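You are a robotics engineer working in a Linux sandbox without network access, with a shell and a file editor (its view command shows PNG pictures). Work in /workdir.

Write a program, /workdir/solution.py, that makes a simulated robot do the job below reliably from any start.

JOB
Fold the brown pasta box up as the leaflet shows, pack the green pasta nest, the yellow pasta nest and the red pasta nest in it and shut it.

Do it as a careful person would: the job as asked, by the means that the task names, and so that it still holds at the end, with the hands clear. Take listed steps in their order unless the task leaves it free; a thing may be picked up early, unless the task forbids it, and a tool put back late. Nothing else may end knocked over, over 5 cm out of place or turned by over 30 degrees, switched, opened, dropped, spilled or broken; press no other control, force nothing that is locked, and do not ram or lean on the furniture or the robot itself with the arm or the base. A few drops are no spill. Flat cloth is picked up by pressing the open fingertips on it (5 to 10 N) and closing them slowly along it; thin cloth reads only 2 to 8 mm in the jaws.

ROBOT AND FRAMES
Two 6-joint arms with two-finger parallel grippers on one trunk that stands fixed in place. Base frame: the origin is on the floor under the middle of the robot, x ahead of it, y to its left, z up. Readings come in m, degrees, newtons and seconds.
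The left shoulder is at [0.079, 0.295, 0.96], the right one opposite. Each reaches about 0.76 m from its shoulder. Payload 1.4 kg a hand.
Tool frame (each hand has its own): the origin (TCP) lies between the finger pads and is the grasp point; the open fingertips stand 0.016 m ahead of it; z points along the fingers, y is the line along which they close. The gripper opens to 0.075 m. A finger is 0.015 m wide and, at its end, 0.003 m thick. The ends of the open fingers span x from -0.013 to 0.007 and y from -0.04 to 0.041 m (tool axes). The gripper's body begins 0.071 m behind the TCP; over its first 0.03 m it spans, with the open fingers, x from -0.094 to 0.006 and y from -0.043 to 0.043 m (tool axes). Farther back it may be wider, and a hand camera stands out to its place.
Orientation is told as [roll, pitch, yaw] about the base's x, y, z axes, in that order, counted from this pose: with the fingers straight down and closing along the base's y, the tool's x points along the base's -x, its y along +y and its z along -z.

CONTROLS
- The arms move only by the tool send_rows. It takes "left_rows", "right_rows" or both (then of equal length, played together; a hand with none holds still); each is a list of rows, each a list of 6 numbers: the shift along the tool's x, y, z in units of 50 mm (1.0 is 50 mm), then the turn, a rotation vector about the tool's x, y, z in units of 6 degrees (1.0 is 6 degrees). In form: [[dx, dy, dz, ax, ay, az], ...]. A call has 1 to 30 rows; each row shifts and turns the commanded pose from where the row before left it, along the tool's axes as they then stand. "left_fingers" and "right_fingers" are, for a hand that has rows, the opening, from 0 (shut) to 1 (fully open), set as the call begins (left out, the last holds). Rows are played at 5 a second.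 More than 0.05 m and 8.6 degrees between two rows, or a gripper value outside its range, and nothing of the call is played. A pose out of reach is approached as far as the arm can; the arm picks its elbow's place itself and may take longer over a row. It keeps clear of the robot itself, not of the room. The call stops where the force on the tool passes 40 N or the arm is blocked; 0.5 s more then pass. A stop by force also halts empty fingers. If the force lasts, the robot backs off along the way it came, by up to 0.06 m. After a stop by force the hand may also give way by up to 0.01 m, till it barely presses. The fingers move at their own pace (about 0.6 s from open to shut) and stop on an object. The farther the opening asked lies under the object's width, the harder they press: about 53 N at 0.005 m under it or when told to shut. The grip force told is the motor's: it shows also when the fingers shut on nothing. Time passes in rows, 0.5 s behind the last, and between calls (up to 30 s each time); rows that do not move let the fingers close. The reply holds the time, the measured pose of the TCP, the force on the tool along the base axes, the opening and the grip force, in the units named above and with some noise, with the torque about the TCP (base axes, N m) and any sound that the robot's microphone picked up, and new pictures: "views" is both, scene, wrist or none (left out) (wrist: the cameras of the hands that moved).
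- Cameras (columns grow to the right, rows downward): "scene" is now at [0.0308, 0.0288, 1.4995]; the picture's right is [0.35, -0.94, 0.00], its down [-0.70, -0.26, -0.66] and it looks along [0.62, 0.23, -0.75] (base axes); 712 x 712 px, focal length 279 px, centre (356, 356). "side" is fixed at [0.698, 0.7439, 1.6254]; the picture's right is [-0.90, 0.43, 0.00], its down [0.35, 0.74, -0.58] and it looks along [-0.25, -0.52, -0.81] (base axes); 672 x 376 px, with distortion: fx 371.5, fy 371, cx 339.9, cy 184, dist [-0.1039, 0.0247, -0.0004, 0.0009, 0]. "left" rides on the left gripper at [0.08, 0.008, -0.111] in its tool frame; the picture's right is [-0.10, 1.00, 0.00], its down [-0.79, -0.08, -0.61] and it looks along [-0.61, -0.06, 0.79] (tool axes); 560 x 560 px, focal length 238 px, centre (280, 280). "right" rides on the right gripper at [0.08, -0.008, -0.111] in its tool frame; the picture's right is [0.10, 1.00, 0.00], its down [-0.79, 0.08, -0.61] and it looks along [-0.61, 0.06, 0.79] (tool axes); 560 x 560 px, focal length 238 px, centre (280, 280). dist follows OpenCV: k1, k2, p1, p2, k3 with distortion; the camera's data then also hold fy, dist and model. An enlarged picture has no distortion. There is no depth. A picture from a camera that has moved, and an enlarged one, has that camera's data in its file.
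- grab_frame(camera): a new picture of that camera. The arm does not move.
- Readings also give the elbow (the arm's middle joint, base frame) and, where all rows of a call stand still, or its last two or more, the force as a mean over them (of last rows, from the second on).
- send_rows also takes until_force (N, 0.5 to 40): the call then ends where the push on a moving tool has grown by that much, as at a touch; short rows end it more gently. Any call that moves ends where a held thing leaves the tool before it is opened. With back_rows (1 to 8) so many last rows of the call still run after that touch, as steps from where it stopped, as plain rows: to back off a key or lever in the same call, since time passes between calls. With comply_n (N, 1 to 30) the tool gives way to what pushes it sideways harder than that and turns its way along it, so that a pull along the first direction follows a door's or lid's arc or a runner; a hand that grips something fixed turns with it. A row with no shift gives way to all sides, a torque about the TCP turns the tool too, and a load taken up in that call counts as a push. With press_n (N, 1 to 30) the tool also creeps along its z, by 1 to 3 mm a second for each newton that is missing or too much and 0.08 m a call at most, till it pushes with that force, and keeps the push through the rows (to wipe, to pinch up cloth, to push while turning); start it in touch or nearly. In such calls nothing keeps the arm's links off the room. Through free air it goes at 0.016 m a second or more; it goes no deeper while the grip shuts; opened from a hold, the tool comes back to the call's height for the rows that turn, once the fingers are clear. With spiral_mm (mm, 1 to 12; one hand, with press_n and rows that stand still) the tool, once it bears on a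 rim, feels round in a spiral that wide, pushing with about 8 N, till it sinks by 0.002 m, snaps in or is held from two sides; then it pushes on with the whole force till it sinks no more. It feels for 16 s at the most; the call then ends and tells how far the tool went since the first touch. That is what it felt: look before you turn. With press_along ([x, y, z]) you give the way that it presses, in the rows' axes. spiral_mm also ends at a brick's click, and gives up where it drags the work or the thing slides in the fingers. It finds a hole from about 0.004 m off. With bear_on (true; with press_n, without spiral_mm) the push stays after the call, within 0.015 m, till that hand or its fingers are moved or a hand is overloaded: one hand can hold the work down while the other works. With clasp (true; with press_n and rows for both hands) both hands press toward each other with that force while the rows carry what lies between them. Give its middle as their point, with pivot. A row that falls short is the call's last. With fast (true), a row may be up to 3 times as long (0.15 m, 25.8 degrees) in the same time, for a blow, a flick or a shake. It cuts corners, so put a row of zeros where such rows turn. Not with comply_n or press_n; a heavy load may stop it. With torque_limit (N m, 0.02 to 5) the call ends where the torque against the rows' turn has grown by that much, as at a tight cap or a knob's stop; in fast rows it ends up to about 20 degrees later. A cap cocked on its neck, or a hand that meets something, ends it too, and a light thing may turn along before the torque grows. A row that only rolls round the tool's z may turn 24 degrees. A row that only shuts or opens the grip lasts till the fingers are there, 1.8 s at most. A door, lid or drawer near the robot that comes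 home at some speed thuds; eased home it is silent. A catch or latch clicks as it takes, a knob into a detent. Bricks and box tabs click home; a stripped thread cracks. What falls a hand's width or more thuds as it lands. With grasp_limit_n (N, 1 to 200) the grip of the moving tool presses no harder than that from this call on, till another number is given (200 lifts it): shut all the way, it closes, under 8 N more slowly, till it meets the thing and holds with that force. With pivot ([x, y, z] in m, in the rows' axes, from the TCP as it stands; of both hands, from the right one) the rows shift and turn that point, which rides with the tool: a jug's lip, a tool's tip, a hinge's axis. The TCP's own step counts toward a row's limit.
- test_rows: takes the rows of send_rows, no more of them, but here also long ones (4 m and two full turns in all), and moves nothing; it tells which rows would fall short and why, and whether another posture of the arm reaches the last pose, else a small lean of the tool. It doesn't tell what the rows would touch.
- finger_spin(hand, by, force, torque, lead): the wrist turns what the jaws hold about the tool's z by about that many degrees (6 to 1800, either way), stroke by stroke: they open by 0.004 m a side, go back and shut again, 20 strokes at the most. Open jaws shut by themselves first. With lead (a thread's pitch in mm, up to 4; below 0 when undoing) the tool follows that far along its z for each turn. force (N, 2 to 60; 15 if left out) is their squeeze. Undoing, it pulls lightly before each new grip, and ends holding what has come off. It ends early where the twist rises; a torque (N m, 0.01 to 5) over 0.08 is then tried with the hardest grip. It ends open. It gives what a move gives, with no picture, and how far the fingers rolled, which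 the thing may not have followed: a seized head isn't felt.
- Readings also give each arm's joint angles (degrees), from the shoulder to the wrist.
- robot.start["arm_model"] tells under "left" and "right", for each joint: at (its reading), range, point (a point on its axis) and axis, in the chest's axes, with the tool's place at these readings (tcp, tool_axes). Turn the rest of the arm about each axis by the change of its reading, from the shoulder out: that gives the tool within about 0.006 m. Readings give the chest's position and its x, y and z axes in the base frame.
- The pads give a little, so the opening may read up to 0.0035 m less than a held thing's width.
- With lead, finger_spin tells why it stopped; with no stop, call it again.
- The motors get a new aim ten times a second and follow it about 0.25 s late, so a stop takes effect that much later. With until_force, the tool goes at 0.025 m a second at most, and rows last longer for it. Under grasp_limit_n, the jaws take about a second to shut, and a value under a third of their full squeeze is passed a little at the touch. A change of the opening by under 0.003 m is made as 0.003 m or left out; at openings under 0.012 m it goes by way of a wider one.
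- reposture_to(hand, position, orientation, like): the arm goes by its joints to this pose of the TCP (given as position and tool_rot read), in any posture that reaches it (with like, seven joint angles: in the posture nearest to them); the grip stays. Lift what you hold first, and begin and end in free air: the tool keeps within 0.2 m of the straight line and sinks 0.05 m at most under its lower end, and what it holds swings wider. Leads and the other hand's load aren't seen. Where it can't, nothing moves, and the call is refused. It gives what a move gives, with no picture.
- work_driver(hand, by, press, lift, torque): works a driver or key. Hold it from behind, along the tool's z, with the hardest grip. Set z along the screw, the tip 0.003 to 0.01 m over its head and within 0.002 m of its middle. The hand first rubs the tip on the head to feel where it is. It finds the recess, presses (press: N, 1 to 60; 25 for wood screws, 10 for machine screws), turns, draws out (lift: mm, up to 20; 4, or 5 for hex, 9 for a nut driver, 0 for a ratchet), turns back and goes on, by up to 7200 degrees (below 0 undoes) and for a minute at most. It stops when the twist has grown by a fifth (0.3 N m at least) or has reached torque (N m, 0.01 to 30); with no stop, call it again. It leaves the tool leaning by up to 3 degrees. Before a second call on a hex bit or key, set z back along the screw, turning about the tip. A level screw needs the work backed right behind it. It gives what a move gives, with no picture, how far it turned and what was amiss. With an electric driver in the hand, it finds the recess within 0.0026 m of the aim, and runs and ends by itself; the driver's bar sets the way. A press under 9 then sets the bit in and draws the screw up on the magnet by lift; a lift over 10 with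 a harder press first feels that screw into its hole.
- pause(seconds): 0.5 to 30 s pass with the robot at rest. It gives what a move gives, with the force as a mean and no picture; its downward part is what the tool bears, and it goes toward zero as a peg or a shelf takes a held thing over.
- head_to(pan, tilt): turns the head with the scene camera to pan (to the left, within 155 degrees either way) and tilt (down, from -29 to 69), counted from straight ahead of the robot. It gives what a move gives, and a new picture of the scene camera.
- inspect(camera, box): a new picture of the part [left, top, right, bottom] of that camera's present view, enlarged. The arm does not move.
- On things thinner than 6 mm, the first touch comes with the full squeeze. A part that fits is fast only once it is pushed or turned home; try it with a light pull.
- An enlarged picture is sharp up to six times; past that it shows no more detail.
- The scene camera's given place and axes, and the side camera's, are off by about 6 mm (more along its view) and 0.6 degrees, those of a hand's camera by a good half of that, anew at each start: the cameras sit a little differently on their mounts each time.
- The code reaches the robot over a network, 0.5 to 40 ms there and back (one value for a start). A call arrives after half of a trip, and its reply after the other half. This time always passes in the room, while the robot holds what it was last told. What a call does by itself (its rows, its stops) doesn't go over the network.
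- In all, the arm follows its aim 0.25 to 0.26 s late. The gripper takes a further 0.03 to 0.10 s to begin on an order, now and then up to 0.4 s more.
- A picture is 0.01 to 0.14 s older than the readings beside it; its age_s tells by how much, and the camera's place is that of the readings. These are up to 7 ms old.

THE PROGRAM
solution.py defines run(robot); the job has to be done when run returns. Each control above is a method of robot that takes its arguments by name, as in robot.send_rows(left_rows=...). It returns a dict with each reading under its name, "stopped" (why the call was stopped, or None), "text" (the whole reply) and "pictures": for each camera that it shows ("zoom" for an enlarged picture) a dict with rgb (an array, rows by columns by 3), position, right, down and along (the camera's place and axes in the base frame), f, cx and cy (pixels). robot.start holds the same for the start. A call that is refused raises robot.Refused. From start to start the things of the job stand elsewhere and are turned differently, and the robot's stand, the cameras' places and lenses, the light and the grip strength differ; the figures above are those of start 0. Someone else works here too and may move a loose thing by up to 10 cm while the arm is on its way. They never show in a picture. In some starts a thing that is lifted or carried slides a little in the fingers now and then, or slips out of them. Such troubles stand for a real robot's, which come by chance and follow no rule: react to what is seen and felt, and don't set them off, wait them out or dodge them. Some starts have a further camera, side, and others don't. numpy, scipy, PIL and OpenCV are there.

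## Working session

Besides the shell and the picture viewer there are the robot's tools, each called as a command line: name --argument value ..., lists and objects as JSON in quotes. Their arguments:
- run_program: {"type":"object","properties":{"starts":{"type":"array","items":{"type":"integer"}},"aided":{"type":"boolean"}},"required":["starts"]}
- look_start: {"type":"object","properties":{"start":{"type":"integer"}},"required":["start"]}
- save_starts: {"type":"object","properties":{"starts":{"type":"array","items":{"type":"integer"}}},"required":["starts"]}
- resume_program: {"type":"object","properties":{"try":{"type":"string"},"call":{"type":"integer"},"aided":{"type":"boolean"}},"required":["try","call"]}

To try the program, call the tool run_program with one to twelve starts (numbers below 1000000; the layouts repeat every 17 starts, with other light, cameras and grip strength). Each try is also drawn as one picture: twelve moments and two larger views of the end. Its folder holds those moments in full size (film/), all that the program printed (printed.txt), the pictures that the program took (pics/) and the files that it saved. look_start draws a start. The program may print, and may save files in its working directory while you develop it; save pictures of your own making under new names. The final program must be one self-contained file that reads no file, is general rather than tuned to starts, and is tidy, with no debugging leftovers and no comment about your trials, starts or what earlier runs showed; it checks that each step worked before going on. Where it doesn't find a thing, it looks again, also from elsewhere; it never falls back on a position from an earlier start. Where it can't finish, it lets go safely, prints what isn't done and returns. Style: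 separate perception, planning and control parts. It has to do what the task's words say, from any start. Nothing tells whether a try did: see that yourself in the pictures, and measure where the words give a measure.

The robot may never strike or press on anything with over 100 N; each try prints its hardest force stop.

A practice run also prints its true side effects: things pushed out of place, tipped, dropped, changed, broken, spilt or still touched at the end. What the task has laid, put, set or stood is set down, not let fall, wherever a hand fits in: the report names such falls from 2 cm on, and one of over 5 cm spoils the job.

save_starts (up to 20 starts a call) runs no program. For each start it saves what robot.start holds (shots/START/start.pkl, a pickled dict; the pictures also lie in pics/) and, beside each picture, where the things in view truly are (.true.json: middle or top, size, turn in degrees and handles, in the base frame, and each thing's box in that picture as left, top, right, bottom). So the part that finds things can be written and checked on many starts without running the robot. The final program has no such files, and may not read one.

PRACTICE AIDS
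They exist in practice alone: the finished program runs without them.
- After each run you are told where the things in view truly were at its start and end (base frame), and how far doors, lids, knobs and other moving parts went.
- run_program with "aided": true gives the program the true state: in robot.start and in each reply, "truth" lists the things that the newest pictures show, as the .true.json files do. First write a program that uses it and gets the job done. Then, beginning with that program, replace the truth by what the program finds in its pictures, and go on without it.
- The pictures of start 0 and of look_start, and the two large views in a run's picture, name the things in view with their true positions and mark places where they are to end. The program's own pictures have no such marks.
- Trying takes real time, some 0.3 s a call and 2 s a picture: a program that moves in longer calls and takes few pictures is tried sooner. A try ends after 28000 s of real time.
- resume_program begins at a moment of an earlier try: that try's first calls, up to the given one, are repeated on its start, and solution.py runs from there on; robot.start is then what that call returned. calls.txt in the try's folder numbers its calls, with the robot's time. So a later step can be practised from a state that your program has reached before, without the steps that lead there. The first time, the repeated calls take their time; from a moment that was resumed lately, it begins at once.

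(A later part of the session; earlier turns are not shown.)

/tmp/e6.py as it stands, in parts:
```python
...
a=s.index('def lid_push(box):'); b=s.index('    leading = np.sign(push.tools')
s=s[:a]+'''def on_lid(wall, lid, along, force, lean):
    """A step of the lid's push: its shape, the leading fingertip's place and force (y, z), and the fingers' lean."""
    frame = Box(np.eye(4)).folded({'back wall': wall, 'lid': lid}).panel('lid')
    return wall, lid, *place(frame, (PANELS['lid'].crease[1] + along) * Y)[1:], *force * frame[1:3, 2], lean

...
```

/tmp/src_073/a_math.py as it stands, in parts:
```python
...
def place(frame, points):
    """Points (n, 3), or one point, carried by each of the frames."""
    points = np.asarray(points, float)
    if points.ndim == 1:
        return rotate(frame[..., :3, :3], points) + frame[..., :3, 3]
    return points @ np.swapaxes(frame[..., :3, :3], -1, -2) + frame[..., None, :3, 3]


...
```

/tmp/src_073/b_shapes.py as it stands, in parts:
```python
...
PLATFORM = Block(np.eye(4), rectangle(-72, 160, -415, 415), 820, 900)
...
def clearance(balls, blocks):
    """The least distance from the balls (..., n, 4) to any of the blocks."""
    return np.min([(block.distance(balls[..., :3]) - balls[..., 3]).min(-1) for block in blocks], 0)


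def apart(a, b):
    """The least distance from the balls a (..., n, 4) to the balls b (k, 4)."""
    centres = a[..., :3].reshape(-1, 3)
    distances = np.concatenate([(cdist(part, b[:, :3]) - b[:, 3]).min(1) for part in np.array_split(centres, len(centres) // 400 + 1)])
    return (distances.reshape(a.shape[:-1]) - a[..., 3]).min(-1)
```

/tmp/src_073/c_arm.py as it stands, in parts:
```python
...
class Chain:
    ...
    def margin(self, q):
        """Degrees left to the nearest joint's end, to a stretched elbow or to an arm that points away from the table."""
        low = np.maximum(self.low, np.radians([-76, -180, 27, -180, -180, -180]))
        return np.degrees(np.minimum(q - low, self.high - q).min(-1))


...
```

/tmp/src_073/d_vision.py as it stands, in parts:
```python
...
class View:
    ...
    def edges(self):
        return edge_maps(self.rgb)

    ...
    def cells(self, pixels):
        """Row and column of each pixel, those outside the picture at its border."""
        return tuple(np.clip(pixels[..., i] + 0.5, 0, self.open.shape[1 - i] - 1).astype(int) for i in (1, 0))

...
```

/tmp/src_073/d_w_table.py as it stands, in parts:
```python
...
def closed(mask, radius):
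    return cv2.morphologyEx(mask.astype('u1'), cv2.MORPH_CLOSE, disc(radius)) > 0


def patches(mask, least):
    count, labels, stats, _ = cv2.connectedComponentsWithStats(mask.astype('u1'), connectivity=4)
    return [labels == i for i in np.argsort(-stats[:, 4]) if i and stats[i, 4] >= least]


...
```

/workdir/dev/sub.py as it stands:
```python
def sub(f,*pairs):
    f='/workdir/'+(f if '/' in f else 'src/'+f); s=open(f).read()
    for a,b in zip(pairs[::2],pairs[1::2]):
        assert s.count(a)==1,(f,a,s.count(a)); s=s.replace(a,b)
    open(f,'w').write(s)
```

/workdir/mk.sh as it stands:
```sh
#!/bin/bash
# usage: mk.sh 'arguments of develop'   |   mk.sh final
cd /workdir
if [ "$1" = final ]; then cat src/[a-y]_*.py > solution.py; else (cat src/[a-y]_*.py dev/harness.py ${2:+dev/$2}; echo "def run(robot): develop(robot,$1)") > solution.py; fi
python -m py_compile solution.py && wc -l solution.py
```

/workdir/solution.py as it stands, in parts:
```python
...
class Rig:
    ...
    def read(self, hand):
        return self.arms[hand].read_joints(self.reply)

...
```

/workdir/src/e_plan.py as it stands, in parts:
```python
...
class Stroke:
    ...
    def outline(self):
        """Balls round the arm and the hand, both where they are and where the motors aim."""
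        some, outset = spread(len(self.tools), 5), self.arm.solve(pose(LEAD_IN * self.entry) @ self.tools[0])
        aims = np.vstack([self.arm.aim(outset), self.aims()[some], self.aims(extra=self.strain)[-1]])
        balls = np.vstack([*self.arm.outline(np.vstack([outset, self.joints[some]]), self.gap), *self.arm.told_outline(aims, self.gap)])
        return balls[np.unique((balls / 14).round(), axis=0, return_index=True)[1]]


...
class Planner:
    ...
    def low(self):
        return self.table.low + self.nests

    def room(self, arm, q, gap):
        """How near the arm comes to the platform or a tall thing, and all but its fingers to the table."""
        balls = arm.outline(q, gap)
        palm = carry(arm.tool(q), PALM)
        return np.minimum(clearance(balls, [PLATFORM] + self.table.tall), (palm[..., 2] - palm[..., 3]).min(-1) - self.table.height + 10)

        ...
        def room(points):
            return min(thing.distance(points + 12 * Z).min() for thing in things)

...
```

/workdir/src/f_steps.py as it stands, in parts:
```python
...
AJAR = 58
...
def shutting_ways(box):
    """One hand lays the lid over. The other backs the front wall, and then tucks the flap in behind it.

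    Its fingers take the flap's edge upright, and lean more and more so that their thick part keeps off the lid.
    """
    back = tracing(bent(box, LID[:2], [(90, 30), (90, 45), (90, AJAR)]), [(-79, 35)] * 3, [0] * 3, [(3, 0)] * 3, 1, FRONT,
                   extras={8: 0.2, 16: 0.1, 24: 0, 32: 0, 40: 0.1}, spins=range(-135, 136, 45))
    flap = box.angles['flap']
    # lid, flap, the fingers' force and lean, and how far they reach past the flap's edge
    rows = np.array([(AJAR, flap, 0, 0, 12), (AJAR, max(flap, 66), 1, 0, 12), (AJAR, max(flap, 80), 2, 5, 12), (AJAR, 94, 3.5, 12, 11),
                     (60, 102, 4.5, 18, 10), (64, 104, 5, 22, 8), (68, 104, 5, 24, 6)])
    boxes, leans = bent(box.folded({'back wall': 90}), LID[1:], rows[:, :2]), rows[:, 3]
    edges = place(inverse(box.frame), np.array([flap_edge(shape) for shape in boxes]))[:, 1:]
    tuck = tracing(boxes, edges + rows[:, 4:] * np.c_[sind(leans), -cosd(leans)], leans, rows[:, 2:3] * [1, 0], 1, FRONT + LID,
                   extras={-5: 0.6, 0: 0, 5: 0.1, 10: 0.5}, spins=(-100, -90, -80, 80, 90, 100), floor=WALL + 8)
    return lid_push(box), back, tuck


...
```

```bash
cd /workdir; cat > /tmp/ed4.py <<'EOF'
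exec(open('/workdir/dev/sub.py').read())
sub('f_steps.py','''(AJAR, 94, 3.5, 12, 11),
                     (60, 102, 4.5, 18, 10), (64, 104, 5, 22, 8), (68, 104, 5, 24, 6)])''','''(AJAR, 94, 2.5, 12, 11),
                     (60, 102, 2.5, 18, 10), (64, 104, 3, 22, 8), (68, 104, 3, 24, 6)])''')
EOF
python /tmp/ed4.py; ./mk.sh final
python - <<'EOF'
import ast,re
s=open('/workdir/solution.py').read(); t=ast.parse(s)
names=set()
for n in ast.walk(t):
    if isinstance(n,(ast.FunctionDef,ast.ClassDef)): names.add(n.name)
    if isinstance(n,ast.Name) and isinstance(n.ctx,ast.Store): names.add(n.id)
    if isinstance(n,ast.Attribute) and isinstance(n.ctx,ast.Store): names.add(n.attr)
    if isinstance(n,ast.alias): names.add(n.name)
print([n for n in sorted(names) if len(re.findall(r'\b'+n+r'\b',s))<2])
for f in ast.walk(t):
    if isinstance(f,ast.FunctionDef):
        loads={n.id for n in ast.walk(f) if isinstance(n,ast.Name) and isinstance(n.ctx,ast.Load)}
        st={n.id for n in ast.walk(f) if isinstance(n,ast.Name) and isinstance(n.ctx,ast.Store)}|{a.arg for a in f.args.args}
        u=st-loads-{'_','self'}
        if u: print(f.name,u)
print(max(map(len,s.split('\n'))),sum(len(l)>140 for l in s.split('\n')))
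EOF
timeout 570 dev/dall.sh
```

```text
2421 solution.py
['_carry', '_hoist', '_hold', '_lay', '_lug', '_nudge', '_roll', '_set', '_shut', '_slide', '_squeeze', 'numpy']
patches {'count'}
_lay {'hold'}
146 5
0 calls 377 real 79: [16 shutting the lid] DONE t=845 cpu=79 mem=144; 
1 calls 352 real 45: [16 shutting the lid] DONE t=783 cpu=46 mem=144; 
2 calls 352 real 54: [16 shutting the lid] DONE t=770 cpu=133 mem=147; 
3 calls 344 real 44: [16 shutting the lid] DONE t=773 cpu=90 mem=146; 
4 calls 358 real 57: [16 shutting the lid] DONE t=797 cpu=190 mem=148; 
5 calls 357 real 55: [16 shutting the lid] DONE t=771 cpu=144 mem=148; 
6 calls 347 real 53: [16 shutting the lid] DONE t=776 cpu=242 mem=151; 
7 calls 354 real 56: [16 shutting the lid] DONE t=806 cpu=200 mem=150; 
8 calls 355 real 62: [5 the left back ear] MISHAP the left hand finds no way; [5 the left back ear] withdraw; [5 the left back ear] MISHAP the left hand finds no way; [5 the left back ear] withdraw; [
9 calls 330 real 31: [16 shutting the lid] DONE t=739 cpu=231 mem=151; 
10 calls 346 real 55: [16 shutting the lid] DONE t=763 cpu=356 mem=153; 
11 calls 343 real 47: [16 shutting the lid] DONE t=761 cpu=276 mem=154; 
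12 calls 344 real 39: [16 shutting the lid] DONE t=751 cpu=394 mem=160; 
13 calls 366 real 54: [16 shutting the lid] DONE t=827 cpu=328 mem=157; 
14 calls 375 real 84: [16 shutting the lid] DONE t=818 cpu=478 mem=160; 
15 calls 369 real 77: [16 shutting the lid] DONE t=849 cpu=404 mem=158; 
16 calls 348 real 58: [16 shutting the lid] DONE t=775 cpu=535 mem=161; 
```

```bash
cd /workdir; grep -v '^     \. ' /tmp/dry8.txt | sed -n '/== 5/,/== 6/p' | cut -c1-170; tail -2 /tmp/dry8.txt; awk 'length>140{print FILENAME": "FNR": "$0}' src/*.py
```

```text
== 5 the left back ear t=205 mem=151
  PLAN hold:r1.7 z(25,14,-96)x(-9,3,-2) push:l0.7 z(1,-7,-100)x(8,6,-0)
     push
  MISHAP the left hand finds no way
  withdraw
  PLAN hold:r1.7 z(25,14,-96)x(-9,3,-2) push:l0.7 z(1,-7,-100)x(8,6,-0)
     push
  MISHAP the left hand finds no way
  withdraw
  PLAN lug:l0.1 z(0,-16,-99)x(-0,10,-2) 470,75 60
     lug
  PLAN hold:l0.0 z(-4,-8,-100)x(5,9,-1) push:r0.3 z(24,-0,-97)x(2,-10,0) set:r1.3 z(31,-26,-91)x(-5,-9,1)
     push
     set
== 6 the right back ear t=268 mem=151
     . 354 l -0,46,111 F0,0,0 R0 g75 || 
DONE t=772 cpu=301 mem=152
src/d_vision.py: 16:     """For each of some directions, how clearly a sharp edge runs that way at each pixel (0 to 1). The soft rim of a shadow does not count."""
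src/d_vision.py: 207:     profiles = cv2.remap(view.edges.reshape(-1, len(view.rgb[0])), pixels[..., 0], rows, cv2.INTER_LINEAR) ** 2 * view.open[view.cells(pixels)]
src/d_w_table.py: 63:         printed = max(patches(closed(rest & light & (pallor > 0.72), 5), 3000), default=rest & False, key=lambda patch: (patch & sharp).sum())
src/e_plan.py: 266:             return np.array([card, self.room(arm, q, gap) - 6, apart(both, beside) - 8, clearance(both, [PLATFORM]) - 8, 4 * arm.chain.margin(q)])
src/i_job.py: 77:         hints = [(place(block.frame, (*block.outline.mean(0), 0)), np.ptp(block.outline, axis=0).max() / 2 + 50) for block in self.table.low[:1]]
```

```bash
cd /workdir; cat src/d_vision.py src/d_y_eyes.py
```

```text
# ======================================================================================
# Perception: edges in a picture
# ======================================================================================

WAYS = 12
BRIGHTNESS, TINT, HUE = np.array([(0.4, 0.5, 0.1), (-0.7, 1.7, -1.0), (-1.6, 2.6, -1.0)], 'f4')


def disc(radius):
    return cv2.getStructuringElement(cv2.MORPH_ELLIPSE, (2 * int(radius) + 1,) * 2)


def edge_maps(rgb):
    """For each of some directions, how clearly a sharp edge runs that way at each pixel (0 to 1). The soft rim of a shadow does not count."""
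    logs = np.log(rgb.astype('f4') + 12)
    channels = np.dstack([logs @ BRIGHTNESS, logs @ TINT])
    v, u = np.mgrid[-8:9, -8:9]
    slopes = np.empty((WAYS, *channels.shape), 'f4')
    for way, angle in enumerate(np.arange(WAYS) * 180 / WAYS):
        along, across = u * cosd(angle) + v * sind(angle), v * cosd(angle) - u * sind(angle)
        sharp, soft = (across * np.exp(-along ** 2 / 24 - across ** 2 / width) for width in (2.4, 16))
        kernel = sharp - soft * (sharp * across).sum() / (soft * across).sum()
        slopes[way] = cv2.filter2D(channels, -1, kernel, borderType=cv2.BORDER_REPLICATE) ** 2
    grain = np.median(slopes[:, ::8, ::8][:, logs[::8, ::8, 0] > 4.6], (0, 1)) + 1e-4
    energy = slopes @ (1 / grain).astype('f4')
    energy /= cv2.dilate(energy.max(0), np.ones((5, 5))) + 40
    return energy


class View:
    """A picture, the pose of its camera and what of it the robot hides."""

    def __init__(self, picture, frame, balls):
        self.rgb, self.frame = picture['rgb'], frame
        self.f, self.centre = picture['f'], np.array([picture['cx'], picture['cy']]) - 0.5
        self.open = np.zeros(self.rgb.shape[:2], 'u1')
        self.open[4:-4, 4:-4] = 1
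        depths = (balls[:, :3] - frame[:3, 3]) @ frame[:3, 2]
        for ball, depth in zip(balls[depths > 2 * balls[:, 3]], depths[depths > 2 * balls[:, 3]]):
            radius = self.f * ball[3] * np.linalg.norm(ball[:3] - frame[:3, 3]) / depth ** 2
            cv2.circle(self.open, self.project(ball[:3]).round().astype(int).tolist(), int(radius) + 5, 0, -1)

    @property
    @functools.lru_cache(3)
    def edges(self):
        return edge_maps(self.rgb)

    def project(self, points):
        local = (points - self.frame[:3, 3]) @ self.frame[:3, :3]
        return self.f * local[..., :2] / np.maximum(local[..., 2:], 1) + self.centre

    def rates(self, points):
        """How the points' pixels move as the points move: (n, 2, 3)."""
        local = (points - self.frame[:3, 3]) @ self.frame[:3, :3]
        depth = np.maximum(local[:, 2], 1)[:, None, None]
        return self.f / depth * (self.frame[:3, :2].T - local[:, :2, None] / depth * self.frame[:3, 2])

    def cells(self, pixels):
        """Row and column of each pixel, those outside the picture at its border."""
        return tuple(np.clip(pixels[..., i] + 0.5, 0, self.open.shape[1 - i] - 1).astype(int) for i in (1, 0))

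    def shows(self, points):
        return (self.open[self.cells(self.project(points))] > 0) & ~PLATFORM.hides(self.frame[:3, 3], points)

    @functools.lru_cache(6)
    def evidence(self, slack):
        """For each direction and pixel, what speaks for (above 0) or against an edge within slack pixels."""
        spread = [cv2.GaussianBlur(cv2.dilate(edges, disc(slack)), (0, 0), 0.3 + slack / 2) for edges in self.edges]
        usual = 0.7 * sum(spread) / WAYS + 0.15
        return np.array([((each - usual) * self.open).astype('f2') for each in spread])

    def support(self, starts, ends, slack):
        """The evidence for short pieces of edge, by their length in pixels."""
        starts, ends = self.project(starts), self.project(ends)
        runs = ends - starts
        lengths = np.minimum(np.hypot(runs[..., 0], runs[..., 1]), 12)
        return self.evidence(slack)[(way_of(runs), *self.cells((starts + ends) / 2))] * lengths


def way_of(runs):
    return np.round(np.arctan2(runs[..., 1], runs[..., 0]) * (WAYS / np.pi)).astype(int) % WAYS


# ======================================================================================
# Perception: the box
# ======================================================================================

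NAMES = list(PANELS)


def family(name):
    """A panel and all that hangs on it."""
    return [name] + [member for child, panel in PANELS.items() if panel.parent == name for member in family(child)]


class Outline:
    """Short pieces of the blank's cut edges and creases."""

    STEP = 6.0

    def __init__(self):
        flat, rows = Box(np.eye(4)).blocks(), []
        slots = [rectangle(x, x + 34, -72.5, -68)[::-1] for x in (-67, 33)]
        for index, (name, panel) in enumerate(PANELS.items()):
            children = [flat[child] for child in PANELS if PANELS[child].parent == name]
            for ring in [panel.outline] + slots * (name == 'base'):
                for a, b in zip(np.array(ring), np.roll(ring, -1, 0)):
                    count = max(1, round(np.linalg.norm(b - a) / self.STEP))
                    run = np.r_[b - a, 0] / count
                    for middle in np.r_[a, CARD / 2] + run * (np.arange(count)[:, None] + 0.5):
                        crease = panel.parent is not None and flat[panel.parent].distance(middle) < 0.1
                        if name == 'inner wall' and middle[1] < -177 and 33 < abs(middle[0]) < 67:
                            middle[1] -= 3
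                        if all(child.distance(middle) > 0.1 for child in children):
                            for face in (-1,) if crease else (1,) if ring is not panel.outline else (-1, 1):
                                rows.append([index, crease, *middle + face * (CARD / 2 + 0.1) * Z + 0.1 * unit(np.cross(run, Z)), *run])
        rows = np.array(rows)
        self.panels, self.creases, self.middles, self.runs = rows[:, 0].astype(int), rows[:, 1] > 0, rows[:, 2:5], rows[:, 5:]
        self.carried = np.array([[member in family(name) for name in NAMES] for member in NAMES])

    def placed(self, box):
        """The middles of all pieces, and half their runs."""
        frames = np.array([box.panel(name) for name in NAMES])[self.panels]
        return rotate(frames[:, :3, :3], self.middles) + frames[:, :3, 3], rotate(frames[:, :3, :3], self.runs) / 2

    def seen(self, view, box):
        """The pieces that are in sight: their panels, their middles and half their runs."""
        middles, halves = self.placed(box)
        sharp = np.array([box.angles[name] > 20 for name in NAMES])[self.panels]
        keep = np.flatnonzero((sharp | ~self.creases) & view.shows(middles))
        for block in box.blocks().values():
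            keep = keep[~block.hides(view.frame[:3, 3], middles[keep])]
        return self.panels[keep], middles[keep], halves[keep]


OUTLINE = Outline()


def likeness(view, box, slack=1):
    """How well the picture bears the box out."""
    _, middles, halves = OUTLINE.seen(view, box)
    return view.support(middles - halves, middles + halves, slack).sum()


def silhouette(view, box):
    mask = np.zeros(view.open.shape, 'u1')
    for name, panel in PANELS.items():
        corners = view.project(place(box.panel(name), np.insert(panel.outline, 2, CARD / 2, 1)))
        cv2.fillConvexPoly(mask, corners.round().astype('i4'), 1)
    return mask * view.open


def card_map(view, box):
    """From 1 where a pixel has the hue of the box to -1 where it is as far from that as the table's. It is 0 in deep shade."""
    logs, mask = cv2.blur(np.log(view.rgb.astype('f4') + 12), (5, 5)), silhouette(view, box)
    hues, light = logs @ HUE, logs @ BRIGHTNESS
    around = (cv2.dilate(mask, np.ones((61, 61))) - mask) * view.open
    if not mask.any() or not around.any():
        return 0 * hues
    card, table = np.median(hues[mask > 0]), np.median(hues[around > 0])
    lit = np.clip((light - np.median(light[mask > 0]) + 0.5) / 0.3, 0, 1)
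    return np.clip(2 - 4 * np.abs(hues - card) / max(abs(table - card), 0.1), -1, 1) * lit


def agreement(view, box, names=NAMES):
    """The mean evidence along the edges of the named panels, and how many pixels of them are in sight."""
    panels, middles, halves = OUTLINE.seen(view, box)
    mine = np.isin(panels, [NAMES.index(name) for name in names])
    starts, ends = (middles - halves)[mine], (middles + halves)[mine]
    length = np.minimum(np.linalg.norm(view.project(ends) - view.project(starts), axis=1), 12).sum()
    return view.support(starts, ends, 1).sum() / (length + 20), length


def search_place(view, box, shift, swivel, step, count=3):
    """The likeliest places for the box within a shift and a swivel, tried step mm apart."""
    _, middles, halves = OUTLINE.seen(view, box)
    some = np.random.default_rng(0).permutation(len(middles))[:260]
    centre = middles.mean(0) * [1, 1, 0] if len(middles) else box.frame[:3, 3]
    slack = int(np.clip(0.7 * step * view.f / np.linalg.norm(centre + box.frame[2, 3] * Z - view.frame[:3, 3]), 1, 12))
    ahead, aside = grid(*[np.arange(-(shift // step), shift // step + 1) * step] * 2)
    shifts = np.c_[ahead, aside, 0 * ahead][np.hypot(ahead, aside) <= shift]
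    found = []
    for angle in np.linspace(-swivel, swivel, 2 * int(np.ceil(3 * swivel / step)) + 1):
        turned = swing(centre, Z, angle)
        points, half = (place(turned, middles[some]) + shifts[:, None]).astype('f4'), halves[some] @ turned[:3, :3].T
        scores = view.support(points - half, points + half, slack).sum(1)
        found.append((scores.max(), angle, pose(shifts[scores.argmax()]) @ turned @ box.frame))
    chosen = []
    for _, angle, frame in sorted(found, key=lambda entry: -entry[0]):
        if all(abs(angle - taken) > step for taken, _ in chosen):
            chosen.append((angle, frame))
    return [box.at(frame) for _, frame in chosen[:count]]


def probe(view, box, offsets, names):
    """For each piece in sight: the edges across it, its length, and how it moves across with the box's pose and the named creases."""
    panels, middles, halves = OUTLINE.seen(view, box)
    if len(middles) < 10:
        return np.zeros((0, len(offsets))), np.zeros(0), np.zeros((0, 6 + len(names)))
    rates = view.rates(middles)
    runs = 2 * rotate(rates, halves)
    across = unit(runs[:, ::-1] * [1, -1])
    pixels = (view.project(middles)[:, None] + offsets[:, None] * across[:, None]).astype('f4')
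    rows = np.clip(pixels[..., 1], 0, len(view.rgb) - 1) + (way_of(runs) * len(view.rgb))[:, None].astype('f4')
    profiles = cv2.remap(view.edges.reshape(-1, len(view.rgb[0])), pixels[..., 0], rows, cv2.INTER_LINEAR) ** 2 * view.open[view.cells(pixels)]
    pulls = (across[:, None] @ rates)[:, 0]
    slopes = [pulls @ box.frame[:3, :3], np.cross(middles - box.frame[:3, 3], pulls) @ box.frame[:3, :3]]
    for name in names:
        frame, panel = box.panel(name), PANELS[name]
        levers = np.cross(middles - place(frame, panel.crease), pulls) @ rotate(frame[:3, :3], panel.axis)
        slopes.append((levers * OUTLINE.carried[panels, NAMES.index(name)])[:, None])
    return profiles, np.linalg.norm(runs, axis=1), np.hstack(slopes)


def refine(views, box, loose, widths=(4, 2.5, 1.5, 1.2), bends=None):
    """Draws the box's edges onto those of the pictures.

    The box may move by about loose (mm and degrees, along and about its axes) and its creases by about bends.
    Gives the box and how sure its pose is, as an information matrix.
    """
    bends = bends or {}
    spread = np.r_[loose[:3], np.radians([*loose[3:], *bends.values()])]
    moved = np.zeros(len(spread))
    for width in widths:
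        offsets, step = np.arange(-3 * width - 2, 3 * width + 2.1, 0.5), np.zeros(len(spread))
        profiles, lengths, slopes = map(np.concatenate, zip(*(probe(view, box, offsets, bends) for view in views)))
        for _ in range(6):
            weights = profiles * np.exp(-0.5 * ((offsets - (slopes @ step)[:, None]) / width) ** 2)
            mass = weights.sum(1) + 1e-9
            trust = mass / (mass + 0.25) * np.minimum(lengths / 12, 1) / width ** 2
            normal = (slopes.T * trust) @ slopes
            step = np.linalg.solve(normal + np.diag(spread ** -2), (slopes.T * trust) @ (weights @ offsets / mass) - moved / spread ** 2)
        moved += step
        angles = {name: box.angles[name] + change for name, change in zip(bends, np.degrees(step[6:]))}
        box = box.at(box.frame @ twist(step[:6])).folded(angles)
    return box, normal[:6, :6]


def search_angles(views, box, names, count=4):
    """The likeliest shapes for the box as a chain of creases is folded. Of three, the middle one matters little."""
    if len(names) == 3:
        return [shape for middle in (30, 55, 80) for shape in search_angles(views, box.folded({names[1]: middle}), names[::2], 2)]
    flat, angles = box.folded(dict.fromkeys(names, 0)), np.arange(0, 105, 2.0)
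    mine = np.flatnonzero(OUTLINE.carried[OUTLINE.panels, NAMES.index(names[0])])
    mine = np.random.default_rng(0).permutation(mine)[:200]
    middles, halves = (part[mine] for part in OUTLINE.placed(flat))
    ends = np.stack([middles - halves, middles + halves])
    for name in reversed(names):
        frame, panel = flat.panel(name), PANELS[name]
        moves = swing(place(frame, panel.crease), rotate(frame[:3, :3], panel.axis), angles)
        moved = place(moves, ends.reshape(-1, 3)).reshape(-1, *ends.shape)
        ends = np.where(OUTLINE.carried[OUTLINE.panels[mine], NAMES.index(name), None], moved, ends)
    scores = sum(view.support(ends[..., 0, :, :], ends[..., 1, :, :], 2 * len(names)).sum(-1) for view in views)
    peaks = np.argwhere(scores == maximum_filter(scores, 7))
    return [box.folded(dict(zip(names, angles[peak]))) for peak in sorted(peaks, key=lambda peak: -scores[tuple(peak)])[:count]]


ON_TABLE = (8, 8, 0.5, 0.2, 0.2, 3)
PINNED = (0.3, 0.3, 0.3, 0.1, 0.1, 0.1)


def locate(view, box, shift, swivel, loose=ON_TABLE):
    """The box where the picture shows it, within a shift and a swivel of where it is expected. A raised lid may sway."""
    sways, bends = ((0, -4, 4), {'back wall': 3, 'lid': 3}) if box.angles['back wall'] > 20 else ((0,), {})
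    shapes = bent(box, ['back wall'], box.angles['back wall'] + np.array(sways))
    guesses = [box] + [guess for shape in shapes for guess in search_place(view, shape, shift, swivel, max(3, shift / 14), 2)]
    return max((refine([view], guess, loose, (4.5, 3, 2, 1.3), bends)[0] for guess in guesses), key=lambda fit: likeness(view, fit))


def aligned(view, box):
    """The pose of the view's camera as the box shows it, if that is plain to see."""
    seen = locate(view, box, 21, 2, (8, 8, 8, 0.5, 0.5, 1))
    return box.frame @ inverse(seen.frame) @ view.frame if agreement(view, seen)[0] > 0.25 else view.frame


def follow(views, box, worked):
    """Finds the folds of a box that is about as expected, but for the worked creases, which are given in chains."""
    def fitted(guess, bends):
        return refine(views, guess, PINNED, (3, 2, 1.3), bends)[0]

    def merit(fit):
        surprise = sum(abs(fit.angles[name] - box.angles[name]) for name in NAMES)
        return sum(likeness(view, fit) + (card * silhouette(view, fit)).sum() / 30 for view, card in zip(views, cards)) - surprise

    cards = [card_map(view, box) for view in views]
    for names in worked:
        box = max((fitted(guess, dict.fromkeys(names, 4)) for guess in [box] + search_angles(views, box, names)), key=merit)
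    return fitted(box, {name: 2.5 for name in NAMES if box.angles[name] != 0})


# ======================================================================================
# Perception: where to look
# ======================================================================================

HEAD_POSES = [(3, 56), (40, 56), (-35, 56), (3, 35)]
CREASES = [('front wall', 'wall top', 'inner wall'), ('back wall', 'lid'), *((name,) for name in NAMES[6:])]


class Eyes:
    """Takes the pictures, with the cameras' true poses as far as they are known."""

    def __init__(self, rig):
        self.rig, self.error, self.picture = rig, np.zeros(6), None
        self.skews = {hand: np.eye(4) for hand in HANDS}

    def _from_head(self, picture):
        return View(picture, camera_pose(picture) @ twist(self.error), np.vstack([self.rig.outline(hand) for hand in HANDS]))

    def turn(self, pan, tilt):
        self.rig.reply = self.rig.robot.head_to(pan=pan, tilt=tilt)
        self.picture = self.rig.reply['pictures']['scene']

    def whole(self):
        """What the head saw when it was last turned."""
        return self._from_head(self.picture)

    def _enlarged(self, camera, whole, points, margin):
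        pixels = whole.project(np.vstack([points + margin * way for way in (X, Y, -X, -Y)]))
        size = np.array(whole.open.shape[::-1])
        half = np.clip(np.ptp(pixels, axis=0).max() / 2, size.min() / 12, size.min() / 2)
        middle = np.clip((pixels.min(0) + pixels.max(0)) / 2, half, size - half)
        part = np.r_[middle - half, middle + half].round().astype(int).tolist()
        return self.rig.robot.inspect(camera=camera, box=part)['pictures']['zoom']

    def zoom(self, points, margin):
        """A new picture from the head, enlarged to the points and a margin round them."""
        return self._from_head(self._enlarged('scene', self.whole(), points, margin))

    def _from_hand(self, hand, picture):
        rig = self.rig
        fingers = carry(rig.tool(hand), hand_balls(rig.gap(hand))[:-6])
        return View(picture, rig.arms[hand].eye(rig.read(hand), rig.aims[hand]), fingers)

    def from_hand(self, hand):
        return self._from_hand(hand, self.rig.robot.grab_frame(camera=hand)['pictures'][hand])

    def watch(self, hand, box):
        """An enlarged picture of the box from a hand that stands afar, where its camera's pose is off by about the same each time."""
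        view = self._from_hand(hand, self._enlarged(hand, self._from_hand(hand, self.rig.robot.start['pictures'][hand]), box.rim(), 24))
        read, view.frame = view.frame, view.frame @ self.skews[hand]
        view.frame = aligned(view, box)
        self.skews[hand] = inverse(read) @ view.frame
        return view

    def sight_blank(self, box):
        """A close look at the flat blank, which lies about where the box does."""
        sighting = Sighting(self.zoom(box.rim(), 45))
        guesses = [box] + search_place(sighting.view, box, 24, 6, 3, 2)
        return sighting, sighting.fit(guesses, (20, 20, 12, 1.2, 1.2, 5), [(9, 6, 4, 2.5, 1.5, 1.2), (4, 2.5, 1.5, 1.2)])

    def find_blank(self):
        """Looks for the flat blank on a table in front of the robot, and leaves the head turned toward it."""
        for height, (pan, tilt) in itertools.product((750, 700, 800), HEAD_POSES):
            self.turn(pan, tilt)
            view = self.whole()
            guesses = search_place(view, Box(pose(rotate(turn(Z, pan), (420, 50, height)))), 280, 180, 14)
            box = max((refine([view], guess, (20, 20, 6, 0.6, 0.6, 5))[0] for guess in guesses), key=lambda fit: likeness(view, fit))
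            sighting, box = self.sight_blank(box)
            if sighting.quality > 0.2:
                return sighting, box.at(level(box.frame))
        raise Trouble('the blank is not to be seen')

    def find_box(self, box, worked, usual):
        """The box, and how well the head's picture agrees. If it agrees worse than usual, the search is made ever wider."""
        best, found = 0.13, None
        for shift, swivel, creases in ((24, 8, worked), (130, 35, CREASES), (260, 180, worked)):
            fit = locate(view := self.zoom(box.rim(), shift), box, shift, swivel)
            if shift > 24:
                fit = locate(view := self.zoom(fit.rim(), 24), fit, 9, 3)
            fit = fit.at(level(fit.frame, box.frame[2, 3]))
            fit = follow([view] + [self.watch(hand, fit) for hand in HANDS], fit, creases)
            fit = refine([view], fit, ON_TABLE, (2, 1.3))[0]
            if (quality := agreement(view, fit)[0]) > 1.15 * best:
                best, found = quality, fit.at(level(fit.frame, box.frame[2, 3]))
            if found and best > 0.7 * usual:
                break
        if found is None:
            raise Trouble('the box is not to be seen')
        return found, best

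    def find_lid(self, hand, box):
        """The box as a hand sees it from close by, where its lid may be some degrees off."""
        view = self.from_hand(hand)
        guesses = bent(box, ['lid'], box.angles['lid'] + np.arange(-6, 10, 3))
        fits = [refine([view], guess, (3, 3, 3, 0.5, 0.5, 1), (7, 4, 2.5, 1.5), {'lid': 4, 'flap': 3})[0] for guess in guesses]
        seen = max(fits, key=lambda fit: likeness(view, fit))
        return seen if agreement(view, seen, family('lid'))[0] > 0.15 else box

    def find_nests(self, table, box, hints):
        """The feet of the nests by colour, looked for round the hints and then all over the table."""
        tiles = [np.array([ahead, aside, table.height]) for ahead in (350, 650) for aside in (-50, 250, -350)]
        found = {}
        for centre, reach in hints + [(tile, 200) for tile in tiles]:
            view = self.zoom(centre[None], reach)
            found = nests_in(view, table, box, centre, reach) | found
            if len(found) == len(NEST_HUES):
                break
        return found
```

```bash
cd /workdir; cat src/c_arm.py src/d_w_table.py src/d_x_calib.py
```

```text
# ======================================================================================
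# Model of an arm
# ======================================================================================

class Chain:
    """The six joints of an arm, as the robot describes them."""

    USED = [0, 1, 3, 4, 5, 6]

    def __init__(self, start, hand):
        model = start['arm_model'][hand]
        chest = np.array(start['chest position']) * 1000
        self.home = np.radians(model['at'])[self.USED]
        self.low, self.high = np.radians(model['range'])[self.USED].T
        self.points = np.array(model['point'])[self.USED] * 1000 + chest
        self.axes = unit(np.array(model['axis'])[self.USED])
        self.tool = pose(np.array(model['tcp']) * 1000 + chest, nearest_rotation(np.array(model['tool_axes']).T))
        self.wrist = self.points[5] + self.axes[5] * dot(self.points[4] - self.points[5], self.axes[5])

    def links(self, q):
        """How each link has moved from its home pose: (..., 6, 4, 4)."""
        moved, out = np.eye(4), []
        for i in range(6):
            moved = moved @ swing(self.points[i], self.axes[i], np.degrees(q[..., i] - self.home[i]))
            out.append(moved)
        return np.stack(out, -3)

    def forward(self, q):
        return self.links(q)[..., 5, :, :] @ self.tool

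    def joints(self, q):
        """A point on each joint's axis, and that axis."""
        links = self.links(q)
        return rotate(links[..., :3, :3], self.points) + links[..., :3, 3], rotate(links[..., :3, :3], self.axes)

    def balls(self, q):
        """Balls that fill the upper arm, the forearm and the wrist."""
        p, links = self.points, self.links(q)
        outward = unit(p[4] - self.wrist)
        parts = {1: _balls(p[1] + 90 * unit(p[2] - p[1]), p[2], 4, 55), 2: _balls(p[2] + 45 * Z, p[3], 7, 44),
                 3: np.vstack([_balls(p[3], p[3] + 30 * outward, 2, 42), _balls(self.wrist, self.wrist + 64 * outward, 3, 41)])}
        return np.concatenate([carry(links[..., link, :, :], balls) for link, balls in parts.items()], -2)

    def torques(self, q, point, force):
        """The joint torques (N m) that make the tool push with a force at a point."""
        points, axes = self.joints(q)
        return dot(axes, np.cross(point[..., None, :] - points, np.asarray(force)[..., None, :])) / 1000

    def solve(self, tool):
        """Joint angles for tool poses. Beyond reach the elbow comes out past straight."""
        p, a = self.points, self.axes
        moved = tool @ inverse(self.tool)
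        normal = a[1]
        wrist = place(moved, self.wrist) - p[0]
        outward = np.cross(normal, Z)
        d0 = angle_about(a[0], outward * np.sign(outward @ (self.wrist - p[0])), wrist)
        back = turn(a[0], -np.degrees(d0))
        wrist, rest = rotate(back, wrist) + p[0], back @ moved[..., :3, :3]
        aim = rotate(rest, a[5])
        d4 = (np.arcsin(np.clip(aim @ normal, -1, 1)) - np.arcsin(a[5] @ normal)) * np.sign(np.cross(a[4], a[5]) @ normal)
        tilt = turn(a[4], np.degrees(d4))
        pitch = angle_about(normal, rotate(tilt, a[5]), aim)
        lean = turn(normal, np.degrees(pitch))
        d5 = angle_about(a[5], a[4], rotate(np.swapaxes(lean @ tilt, -1, -2) @ rest, a[4]))
        span = wrist - rotate(lean, self.wrist - p[3]) - p[1]
        upper, fore = p[2] - p[1], p[3] - p[2]
        cosine = (dot(span, span) - upper @ upper - fore @ fore) / (2 * np.sqrt((upper @ upper) * (fore @ fore)))
        bend = np.arccos(np.clip(cosine, -1, 1)) - np.clip(3 * (cosine - 1), 0, 1)
        bent = angle_about(normal, upper, fore)
        d2 = np.sign(bent) * bend - bent
        d1 = angle_about(normal, upper + rotate(turn(normal, np.degrees(d2)), fore), span)
        q = self.home + np.stack([d0, d1, d2, pitch - d1 - d2, d4, d5], -1)
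        middle = (self.low + self.high) / 2
        return (q - middle + np.pi) % (2 * np.pi) - np.pi + middle

    def margin(self, q):
        """Degrees left to the nearest joint's end, to a stretched elbow or to an arm that points away from the table."""
        low = np.maximum(self.low, np.radians([-76, -180, 27, -180, -180, -180]))
        return np.degrees(np.minimum(q - low, self.high - q).min(-1))


class Arm:
    """An arm with what is known of how its true pose differs from its readings."""

    STIFFNESS = np.array([310, 300, 300, 20, 18, 12.0])
    REST = np.radians([-50, -30, 108, 74, 90, 0])
    WATCH = np.radians([-32, -14, 101, 74, 48, -80])
    FRICTION = np.array([1.0, 1.5, 1.5, 0.12, 0.1, 0.1])
    GIVE = np.array([1.5, 1.1, 1.0, 7.5, 5.4, 10.0]) / 1000

    def __init__(self, start, hand):
        self.hand = hand
        self.chain = Chain(start, hand)
        self.offsets, self.shift, self.mount = np.zeros(6), np.zeros(3), np.zeros(6)
        self.camera = inverse(self.read_pose(start)) @ camera_pose(start['pictures'][hand])
        self.camera[:3, 3] = 80, 7.5 if hand == 'left' else -7.5, -111

    def read_pose(self, reply):
        rotation = Rotation.from_euler('xyz', reply[self.hand + '_tool_rot'], degrees=True).as_matrix()
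        return pose(np.array(reply[self.hand + '_position']) * 1000, rotation * [-1, 1, -1])

    def read_joints(self, reply):
        return self.chain.solve(self.read_pose(reply))

    def sag(self, q):
        """How far the hand's weight bends the joints beyond what the motors read."""
        return self.GIVE * self.chain.torques(q, place(self.chain.forward(q), (-40, 0, -110)), (0, 0, -9.0))

    def true_joints(self, q, aim=None):
        """The joints' true angles at readings q, with the motors aiming at aim."""
        torque = 0 if aim is None else self.STIFFNESS * (aim - q)
        return q + self.offsets + self.sag(q) - self.GIVE * torque

    def tool(self, q):
        return pose(self.shift) @ self.chain.forward(q)

    def solve(self, tool):
        return self.chain.solve(pose(-self.shift) @ tool)

    def eye(self, readings, aim):
        """The true pose of the hand's camera."""
        return self.tool(self.true_joints(readings, aim)) @ self.camera @ twist(self.mount)

    def outline(self, q, gap):
        """Balls round the arm and its hand."""
        return self.told_outline(q, gap) + [*self.shift, 0]

    def told_outline(self, aims, gap):
        """Balls round the arm where the robot takes it to be, as it keeps the arms clear of each other."""
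        return np.concatenate([self.chain.balls(aims), carry(self.chain.forward(aims), rough_hand(gap))], -2)

    def aim(self, q, force=(0, 0, 0), spot=(0, 0, 0)):
        """What to tell the motors, so that the joints truly stand at q while the tool's spot pushes with the force."""
        tool = self.chain.forward(q)
        torque = self.chain.torques(q, tool[..., :3, 3] + rotate(tool[..., :3, :3], spot), force)
        return q - self.offsets - self.sag(q) + torque * (1 / self.STIFFNESS + self.GIVE)

    def push(self, q, aim, spot):
        """The force with which the tool's spot pushes, as the motors' lag shows it."""
        levers = self.chain.torques(q, place(self.chain.forward(q), spot), np.eye(3)).T
        return np.linalg.lstsq(levers / self.FRICTION[:, None], self.STIFFNESS * (aim - q) / self.FRICTION, rcond=None)[0]


def camera_pose(picture):
    return pose(np.array(picture['position']) * 1000, nearest_rotation(np.c_[picture['right'], picture['down'], picture['along']]))


# ======================================================================================
# Perception: the table and the nests
# ======================================================================================

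NEST_HUES = {'green': 88, 'yellow': 44, 'red': 8}


class Chart:
    """What a picture shows of a level plane, as seen from straight above, scale mm to a cell."""

    def __init__(self, view, centre, reach, scale):
        self.corner, self.scale = centre - [reach, reach, 0], scale
        self.points = self.at(np.moveaxis(np.mgrid[:int(2 * reach / scale), :int(2 * reach / scale)], 0, -1))
        self.rgb = cv2.remap(view.rgb, view.project(self.points).astype('f4'), None, cv2.INTER_LINEAR)
        self.shown = view.shows(self.points.reshape(-1, 3)).reshape(self.rgb.shape[:2])
        logs = cv2.GaussianBlur(np.log(self.rgb.astype('f4') + 12), (0, 0), 0.7)
        self.slopes = np.array(np.gradient(logs, axis=(0, 1)))

    def at(self, cells):
        return self.corner + self.scale * np.concatenate([cells, 0 * cells[..., :1]], -1)

    def cells(self, points):
        cells = np.clip(np.round((points - self.corner)[..., :2] / self.scale), 0, len(self.rgb) - 1).astype(int)
        return cells[..., 0], cells[..., 1]

    def hull(self, mask):
        """The corners of the convex outline of the cells, anticlockwise."""
        ring = cv2.convexHull(np.argwhere(mask).astype('i4'))
        return self.at(cv2.approxPolyDP(ring, 6 / self.scale, True)[:, 0].astype(float))


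def opened(mask, radius):
    return cv2.morphologyEx(mask.astype('u1'), cv2.MORPH_OPEN, disc(radius)) > 0


def closed(mask, radius):
    return cv2.morphologyEx(mask.astype('u1'), cv2.MORPH_CLOSE, disc(radius)) > 0


def patches(mask, least):
    count, labels, stats, _ = cv2.connectedComponentsWithStats(mask.astype('u1'), connectivity=4)
    return [labels == i for i in np.argsort(-stats[:, 4]) if i and stats[i, 4] >= least]


class Table:
    """The bare part of the table, which is the smooth area round the blank, and what stands beside it."""

    def __init__(self, view, box):
        self.height = box.frame[2, 3]
        chart = Chart(view, np.array([550, 0, self.height]), 760, 3.0)
        blank = np.min([block.distance(chart.points) for block in box.blocks().values()], 0)
        sharp = np.square(chart.slopes).sum(0).max(-1) > 0.042 ** 2
        cloth = np.median(chart.rgb[(blank > 10) & (blank < 40) & chart.shown], 0)
        pallor = chart.rgb.min(-1) / (chart.rgb.max(-1) + 1.0)
        light = chart.rgb[..., 1] > 0.7 * cloth[1]
        pale = light & (pallor > 0.6 * cloth.min() / cloth.max() + 0.4) & (chart.rgb.max(-1) < 240)
        smooth, bare = (next(patch for patch in patches(opened(~closed(sharp, 4) & chart.shown & mask | (blank < 14), 4), 1)
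                             if patch[chart.cells(box.frame[:3, 3])]) for mask in (True, ~pale))
        self.top = self._open_ended(chart, chart.hull(bare))
        rest = opened(~smooth & chart.shown, 5)
        printed = max(patches(closed(rest & light & (pallor > 0.72), 5), 3000), default=rest & False, key=lambda patch: (patch & sharp).sum())
        self.tall = [self._stand(chart.hull(printed), box.frame[:3, 3])] if printed.any() else []
        self.low = [Block(pose(self.height * Z), chart.hull(patch)[:, :2], 0, BOARD)
                    for patch in patches(rest & (self.top.distance(chart.points) < -10), 150) if printed[patch].mean() < 0.2]

    @staticmethod
    def _open_ended(chart, ring):
        """The outline without those of its sides behind which the view is blocked."""
        top = Block(np.eye(4), ring[:, :2], -1000, 2000)
        beyond = np.linspace(ring, np.roll(ring, -1, 0), 9) + 25 * np.c_[top.normals, np.zeros(len(ring))]
        seen = chart.shown[chart.cells(beyond)].mean(0) > 0.7
        top.outline, top.normals = top.outline[seen], top.normals[seen]
        return top

    @staticmethod
    def _stand(ring, seen_from):
        """A card that leans back from the side of its outline that faces the box."""
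        runs = np.roll(ring, -1, 0) - ring
        first = np.argmax(dot(np.cross(runs, Z), unit(seen_from - ring.mean(0))))
        frame = pose(ring[first], pointing(Z, runs[first]) @ turn(X, -22))
        return Block(frame, rectangle(-10, np.linalg.norm(runs[first]) + 10, 0, 200), -80, 310)

    def floor(self, point):
        """The height of what a nest at the point stands on."""
        boards = [block for block in self.low if np.ptp(block.outline, axis=0).max() > 150]
        return self.height + BOARD * any(block.distance(np.r_[point[:2], self.height]) < 10 for block in boards)


def find_nests(view, centre, reach):
    """The middles of the nests' tops, by colour, taken to lie at the height of centre."""
    chart = Chart(view, centre, reach, 1.0)
    down, right = chart.slopes.mean(-1) * cv2.erode(chart.shown.astype('u1'), disc(2))
    strength = np.hypot(down, right) ** 2 + 0.05 ** 2
    v, u = np.mgrid[-28:29, -28:29]
    ring = ((np.hypot(u, v) > 5) & (np.hypot(u, v) < NEST_RADIUS)).astype('f4')
    ring /= ring.sum()
    angles = 2 * np.arctan2(u, v)
    rings = (cv2.filter2D((down ** 2 - right ** 2) / strength, -1, ring * np.cos(angles))
             + cv2.filter2D(2 * down * right / strength, -1, ring * np.sin(angles)))
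    found = {}
    for row, column in sorted(np.argwhere((rings == cv2.dilate(rings, disc(30))) & (rings > 0.32)), key=lambda cell: rings[tuple(cell)]):
        near = np.linalg.norm(chart.points - chart.points[row, column], axis=-1) < NEST_RADIUS - 4
        hue, saturation, _ = cv2.cvtColor(chart.rgb[near & chart.shown].mean(0).astype('f4')[None, None], cv2.COLOR_RGB2HSV)[0, 0]
        if saturation > 0.25:
            found[min(NEST_HUES, key=lambda name: -cosd(hue - NEST_HUES[name]))] = chart.points[row, column]
    return found


def in_box(box, point):
    return bool(np.all(np.abs(place(inverse(box.frame), point)[:2]) < (85, 70)))


def nests_in(view, table, box, centre, reach):
    """The feet of the nests that a picture shows within reach of the centre, by colour."""
    eye, found = view.frame[:3, 3], {}
    for colour, top in find_nests(view, np.r_[centre[:2], table.height + BOARD / 2 + NEST_HEIGHT], reach).items():
        floor = table.height + CARD if in_box(box, top) else table.floor(top)
        found[colour] = eye + (top - eye) * (floor + NEST_HEIGHT - eye[2]) / (top[2] - eye[2]) - NEST_HEIGHT * Z
    return found


# ======================================================================================
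# Perception: how the arms and cameras truly stand
# ======================================================================================

def level(frame, height=None):
    """The frame set flat on the table."""
    position = frame[:3, 3] if height is None else (*frame[:2, 3], height)
    return pose(position, pointing(Z, frame[:3, 0]))


class Sighting:
    """The flat blank as one camera saw it. A hand's camera comes with the joints' readings and aims."""

    def __init__(self, view, arm=None, readings=None, aims=None):
        self.view, self.arm, self.readings, self.aims = view, arm, readings, aims
        self.relative = self.whitener = self.quality = None

    def fit(self, boxes, loose, widths):
        """Fits the blank from each first guess and keeps the best."""
        fits = [refine([self.view], box, loose, some) for box in boxes for some in widths]
        box, information = max(fits, key=lambda fit: likeness(self.view, fit[0]))
        self.relative, self.quality = inverse(self.view.frame) @ box.frame, agreement(self.view, box)[0]
        back = inverse(self.relative)
        lever = np.block([[back[:3, :3], np.cross(np.eye(3), back[:3, 3]) @ back[:3, :3]], [np.zeros((3, 3)), back[:3, :3]]])
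        wobble = lever * np.r_[[0.6] * 3, [0.0035] * 3] * (self.arm is not None)
        self.whitener = np.linalg.inv(np.linalg.cholesky(np.linalg.inv(information / 4 + 1e-6 * np.eye(6)) + wobble @ wobble.T))
        return box


def calibrate(arms, head, sightings, guess):
    """Sets the arms' errors so that all sightings agree. Gives the blank's frame and the error of the head's camera."""
    of_arm = np.r_[[0.04] * 6, [4.0] * 3, [2.5] * 3, [0.005] * 3]
    spread = np.r_[15, 15, 10, 0.035, 5, 5, 8, [0.009] * 3, of_arm, of_arm]
    groups = {arm: [sighting for sighting in sightings if sighting.arm is arm] for arm in arms.values()}
    ordered = [head] + [sighting for group in groups.values() for sighting in group]
    relatives, whiteners = np.array([each.relative for each in ordered]), np.array([each.whitener for each in ordered])

    def apply(x):
        x = x * spread
        cameras = [head.view.frame @ twist(x[4:10])]
        for (arm, group), errors in zip(groups.items(), x[10:].reshape(2, -1)):
            arm.offsets, arm.shift, arm.mount = errors[:6], errors[6:9], errors[9:]
            cameras.extend(arm.eye(np.array([each.readings for each in group]), np.array([each.aims for each in group])))
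        return pose(x[:3]) @ guess @ twist(x[3] * np.eye(6)[5]), x[4:10], np.array(cameras)

    def misfit(x):
        frame, _, cameras = apply(x)
        return np.r_[rotate(whiteners, untwist(inverse(frame) @ cameras @ relatives)).ravel(), x]

    x = np.zeros(len(spread))
    for loss in ('soft_l1', 'cauchy'):
        x = least_squares(misfit, x, loss=loss, f_scale=1.5, ftol=1e-4).x
    frame, head_error, cameras = apply(x)
    expected = {each: Box(each.view.frame @ inverse(camera) @ frame) for each, camera in zip(ordered, cameras)}
    return frame, head_error, expected


def survey(arms, head, sightings, box):
    """Finds the blank in each picture and calibrates, then does both again from the better guesses."""
    for sighting in sightings:
        sighting.fit(search_place(sighting.view, box, 40, 9, 5, 2) + [box], (15, 15, 12, 4, 4, 4), [(16, 12, 9, 6, 4, 2.5, 1.5, 1.2)])
    for sighting, expected in calibrate(arms, head, sightings, box.frame)[2].items():
        guesses = [expected, Box(sighting.view.frame @ sighting.relative)]
        sighting.fit(guesses, (4, 4, 4, 1, 1, 1), [(5, 3.5, 2.5, 1.5, 1.2), (2.5, 1.5, 1.2)])
    frame, head_error, _ = calibrate(arms, head, sightings, box.frame)
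    return Box(frame), head_error
```

```bash
cd /workdir; cat > /tmp/ed5.py <<'EOF'
exec(open('/workdir/dev/sub.py').read())
sub('d_vision.py','''(0 to 1). The soft rim of a shadow does not count."""''','''(0 to 1).

    The soft rim of a shadow does not count.
    """''',
'''    profiles = cv2.remap(view.edges.reshape(-1, len(view.rgb[0])), pixels[..., 0], rows, cv2.INTER_LINEAR) ** 2 * view.open[view.cells(pixels)]
''','''    edges = cv2.remap(view.edges.reshape(-1, len(view.rgb[0])), pixels[..., 0], rows, cv2.INTER_LINEAR)
    profiles = edges ** 2 * view.open[view.cells(pixels)]
''')
sub('d_w_table.py','''        printed = max(patches(closed(rest & light & (pallor > 0.72), 5), 3000), default=rest & False, key=lambda patch: (patch & sharp).sum())
''','''        papers = patches(closed(rest & light & (pallor > 0.72), 5), 3000)
        printed = max(papers, default=rest & False, key=lambda patch: (patch & sharp).sum())
''','count, labels, stats, _ =','_, labels, stats, _ =')
sub('e_plan.py','''            return np.array([card, self.room(arm, q, gap) - 6, apart(both, beside) - 8, clearance(both, [PLATFORM]) - 8, 4 * arm.chain.margin(q)])
''','''            return np.array([card, self.room(arm, q, gap) - 6, apart(both, beside) - 8, clearance(both, [PLATFORM]) - 8,
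                             4 * arm.chain.margin(q)])
''')
sub('i_job.py','''        hints = [(place(block.frame, (*block.outline.mean(0), 0)), np.ptp(block.outline, axis=0).max() / 2 + 50) for block in self.table.low[:1]]
''','''        hints = [(place(board.frame, (*board.outline.mean(0), 0)), np.ptp(board.outline, axis=0).max() / 2 + 50)
                 for board in self.table.low[:1]]
''')
EOF
python /tmp/ed5.py; for d in runs/06[5-9]_* runs/07[0-3]_*; do [ -f $d/log.txt ] && sed -n '/== 13/,/== 16/p' $d/log.txt | grep -E 'STOP|MISHAP|heard|tilt[0-9]*\.' | cut -c1-130 | sed "s|^|${d#runs/} |"; done | head -30; ls -d runs/06[5-9]_* runs/07[0-3]_* | wc -l
```

```text
065_start17   MISHAP the fingers have missed the nest
066_start18   MISHAP the yellow nest is not where it was
067_start21   MISHAP the yellow nest is not where it was
070_start7   MISHAP the fingers have missed the nest
071_start0   MISHAP the fingers have missed the nest
071_start0   MISHAP the red nest is not where it was
071_start0   MISHAP the red nest is not where it was
071_start0   MISHAP the red nest is not where it was
071_start0   MISHAP the red nest is not where it was
071_start0   MISHAP the red nest is not where it was
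071_start0   MISHAP the red nest is not where it was
071_start11   MISHAP the green nest is not where it was
071_start16   MISHAP the red nest is not where it was
071_start16   MISHAP the red nest is not where it was
071_start16   MISHAP the red nest is not where it was
071_start16   MISHAP the red nest is not where it was
071_start16   MISHAP the red nest is not where it was
071_start16   MISHAP the red nest is not where it was
071_start16   MISHAP the red nest is not where it was
072_start0    STOP 47 stopped in row 9 (right hand): the held thing left the tool; the commanded pose is now the
073_start5   MISHAP the fingers have missed the nest
43
```

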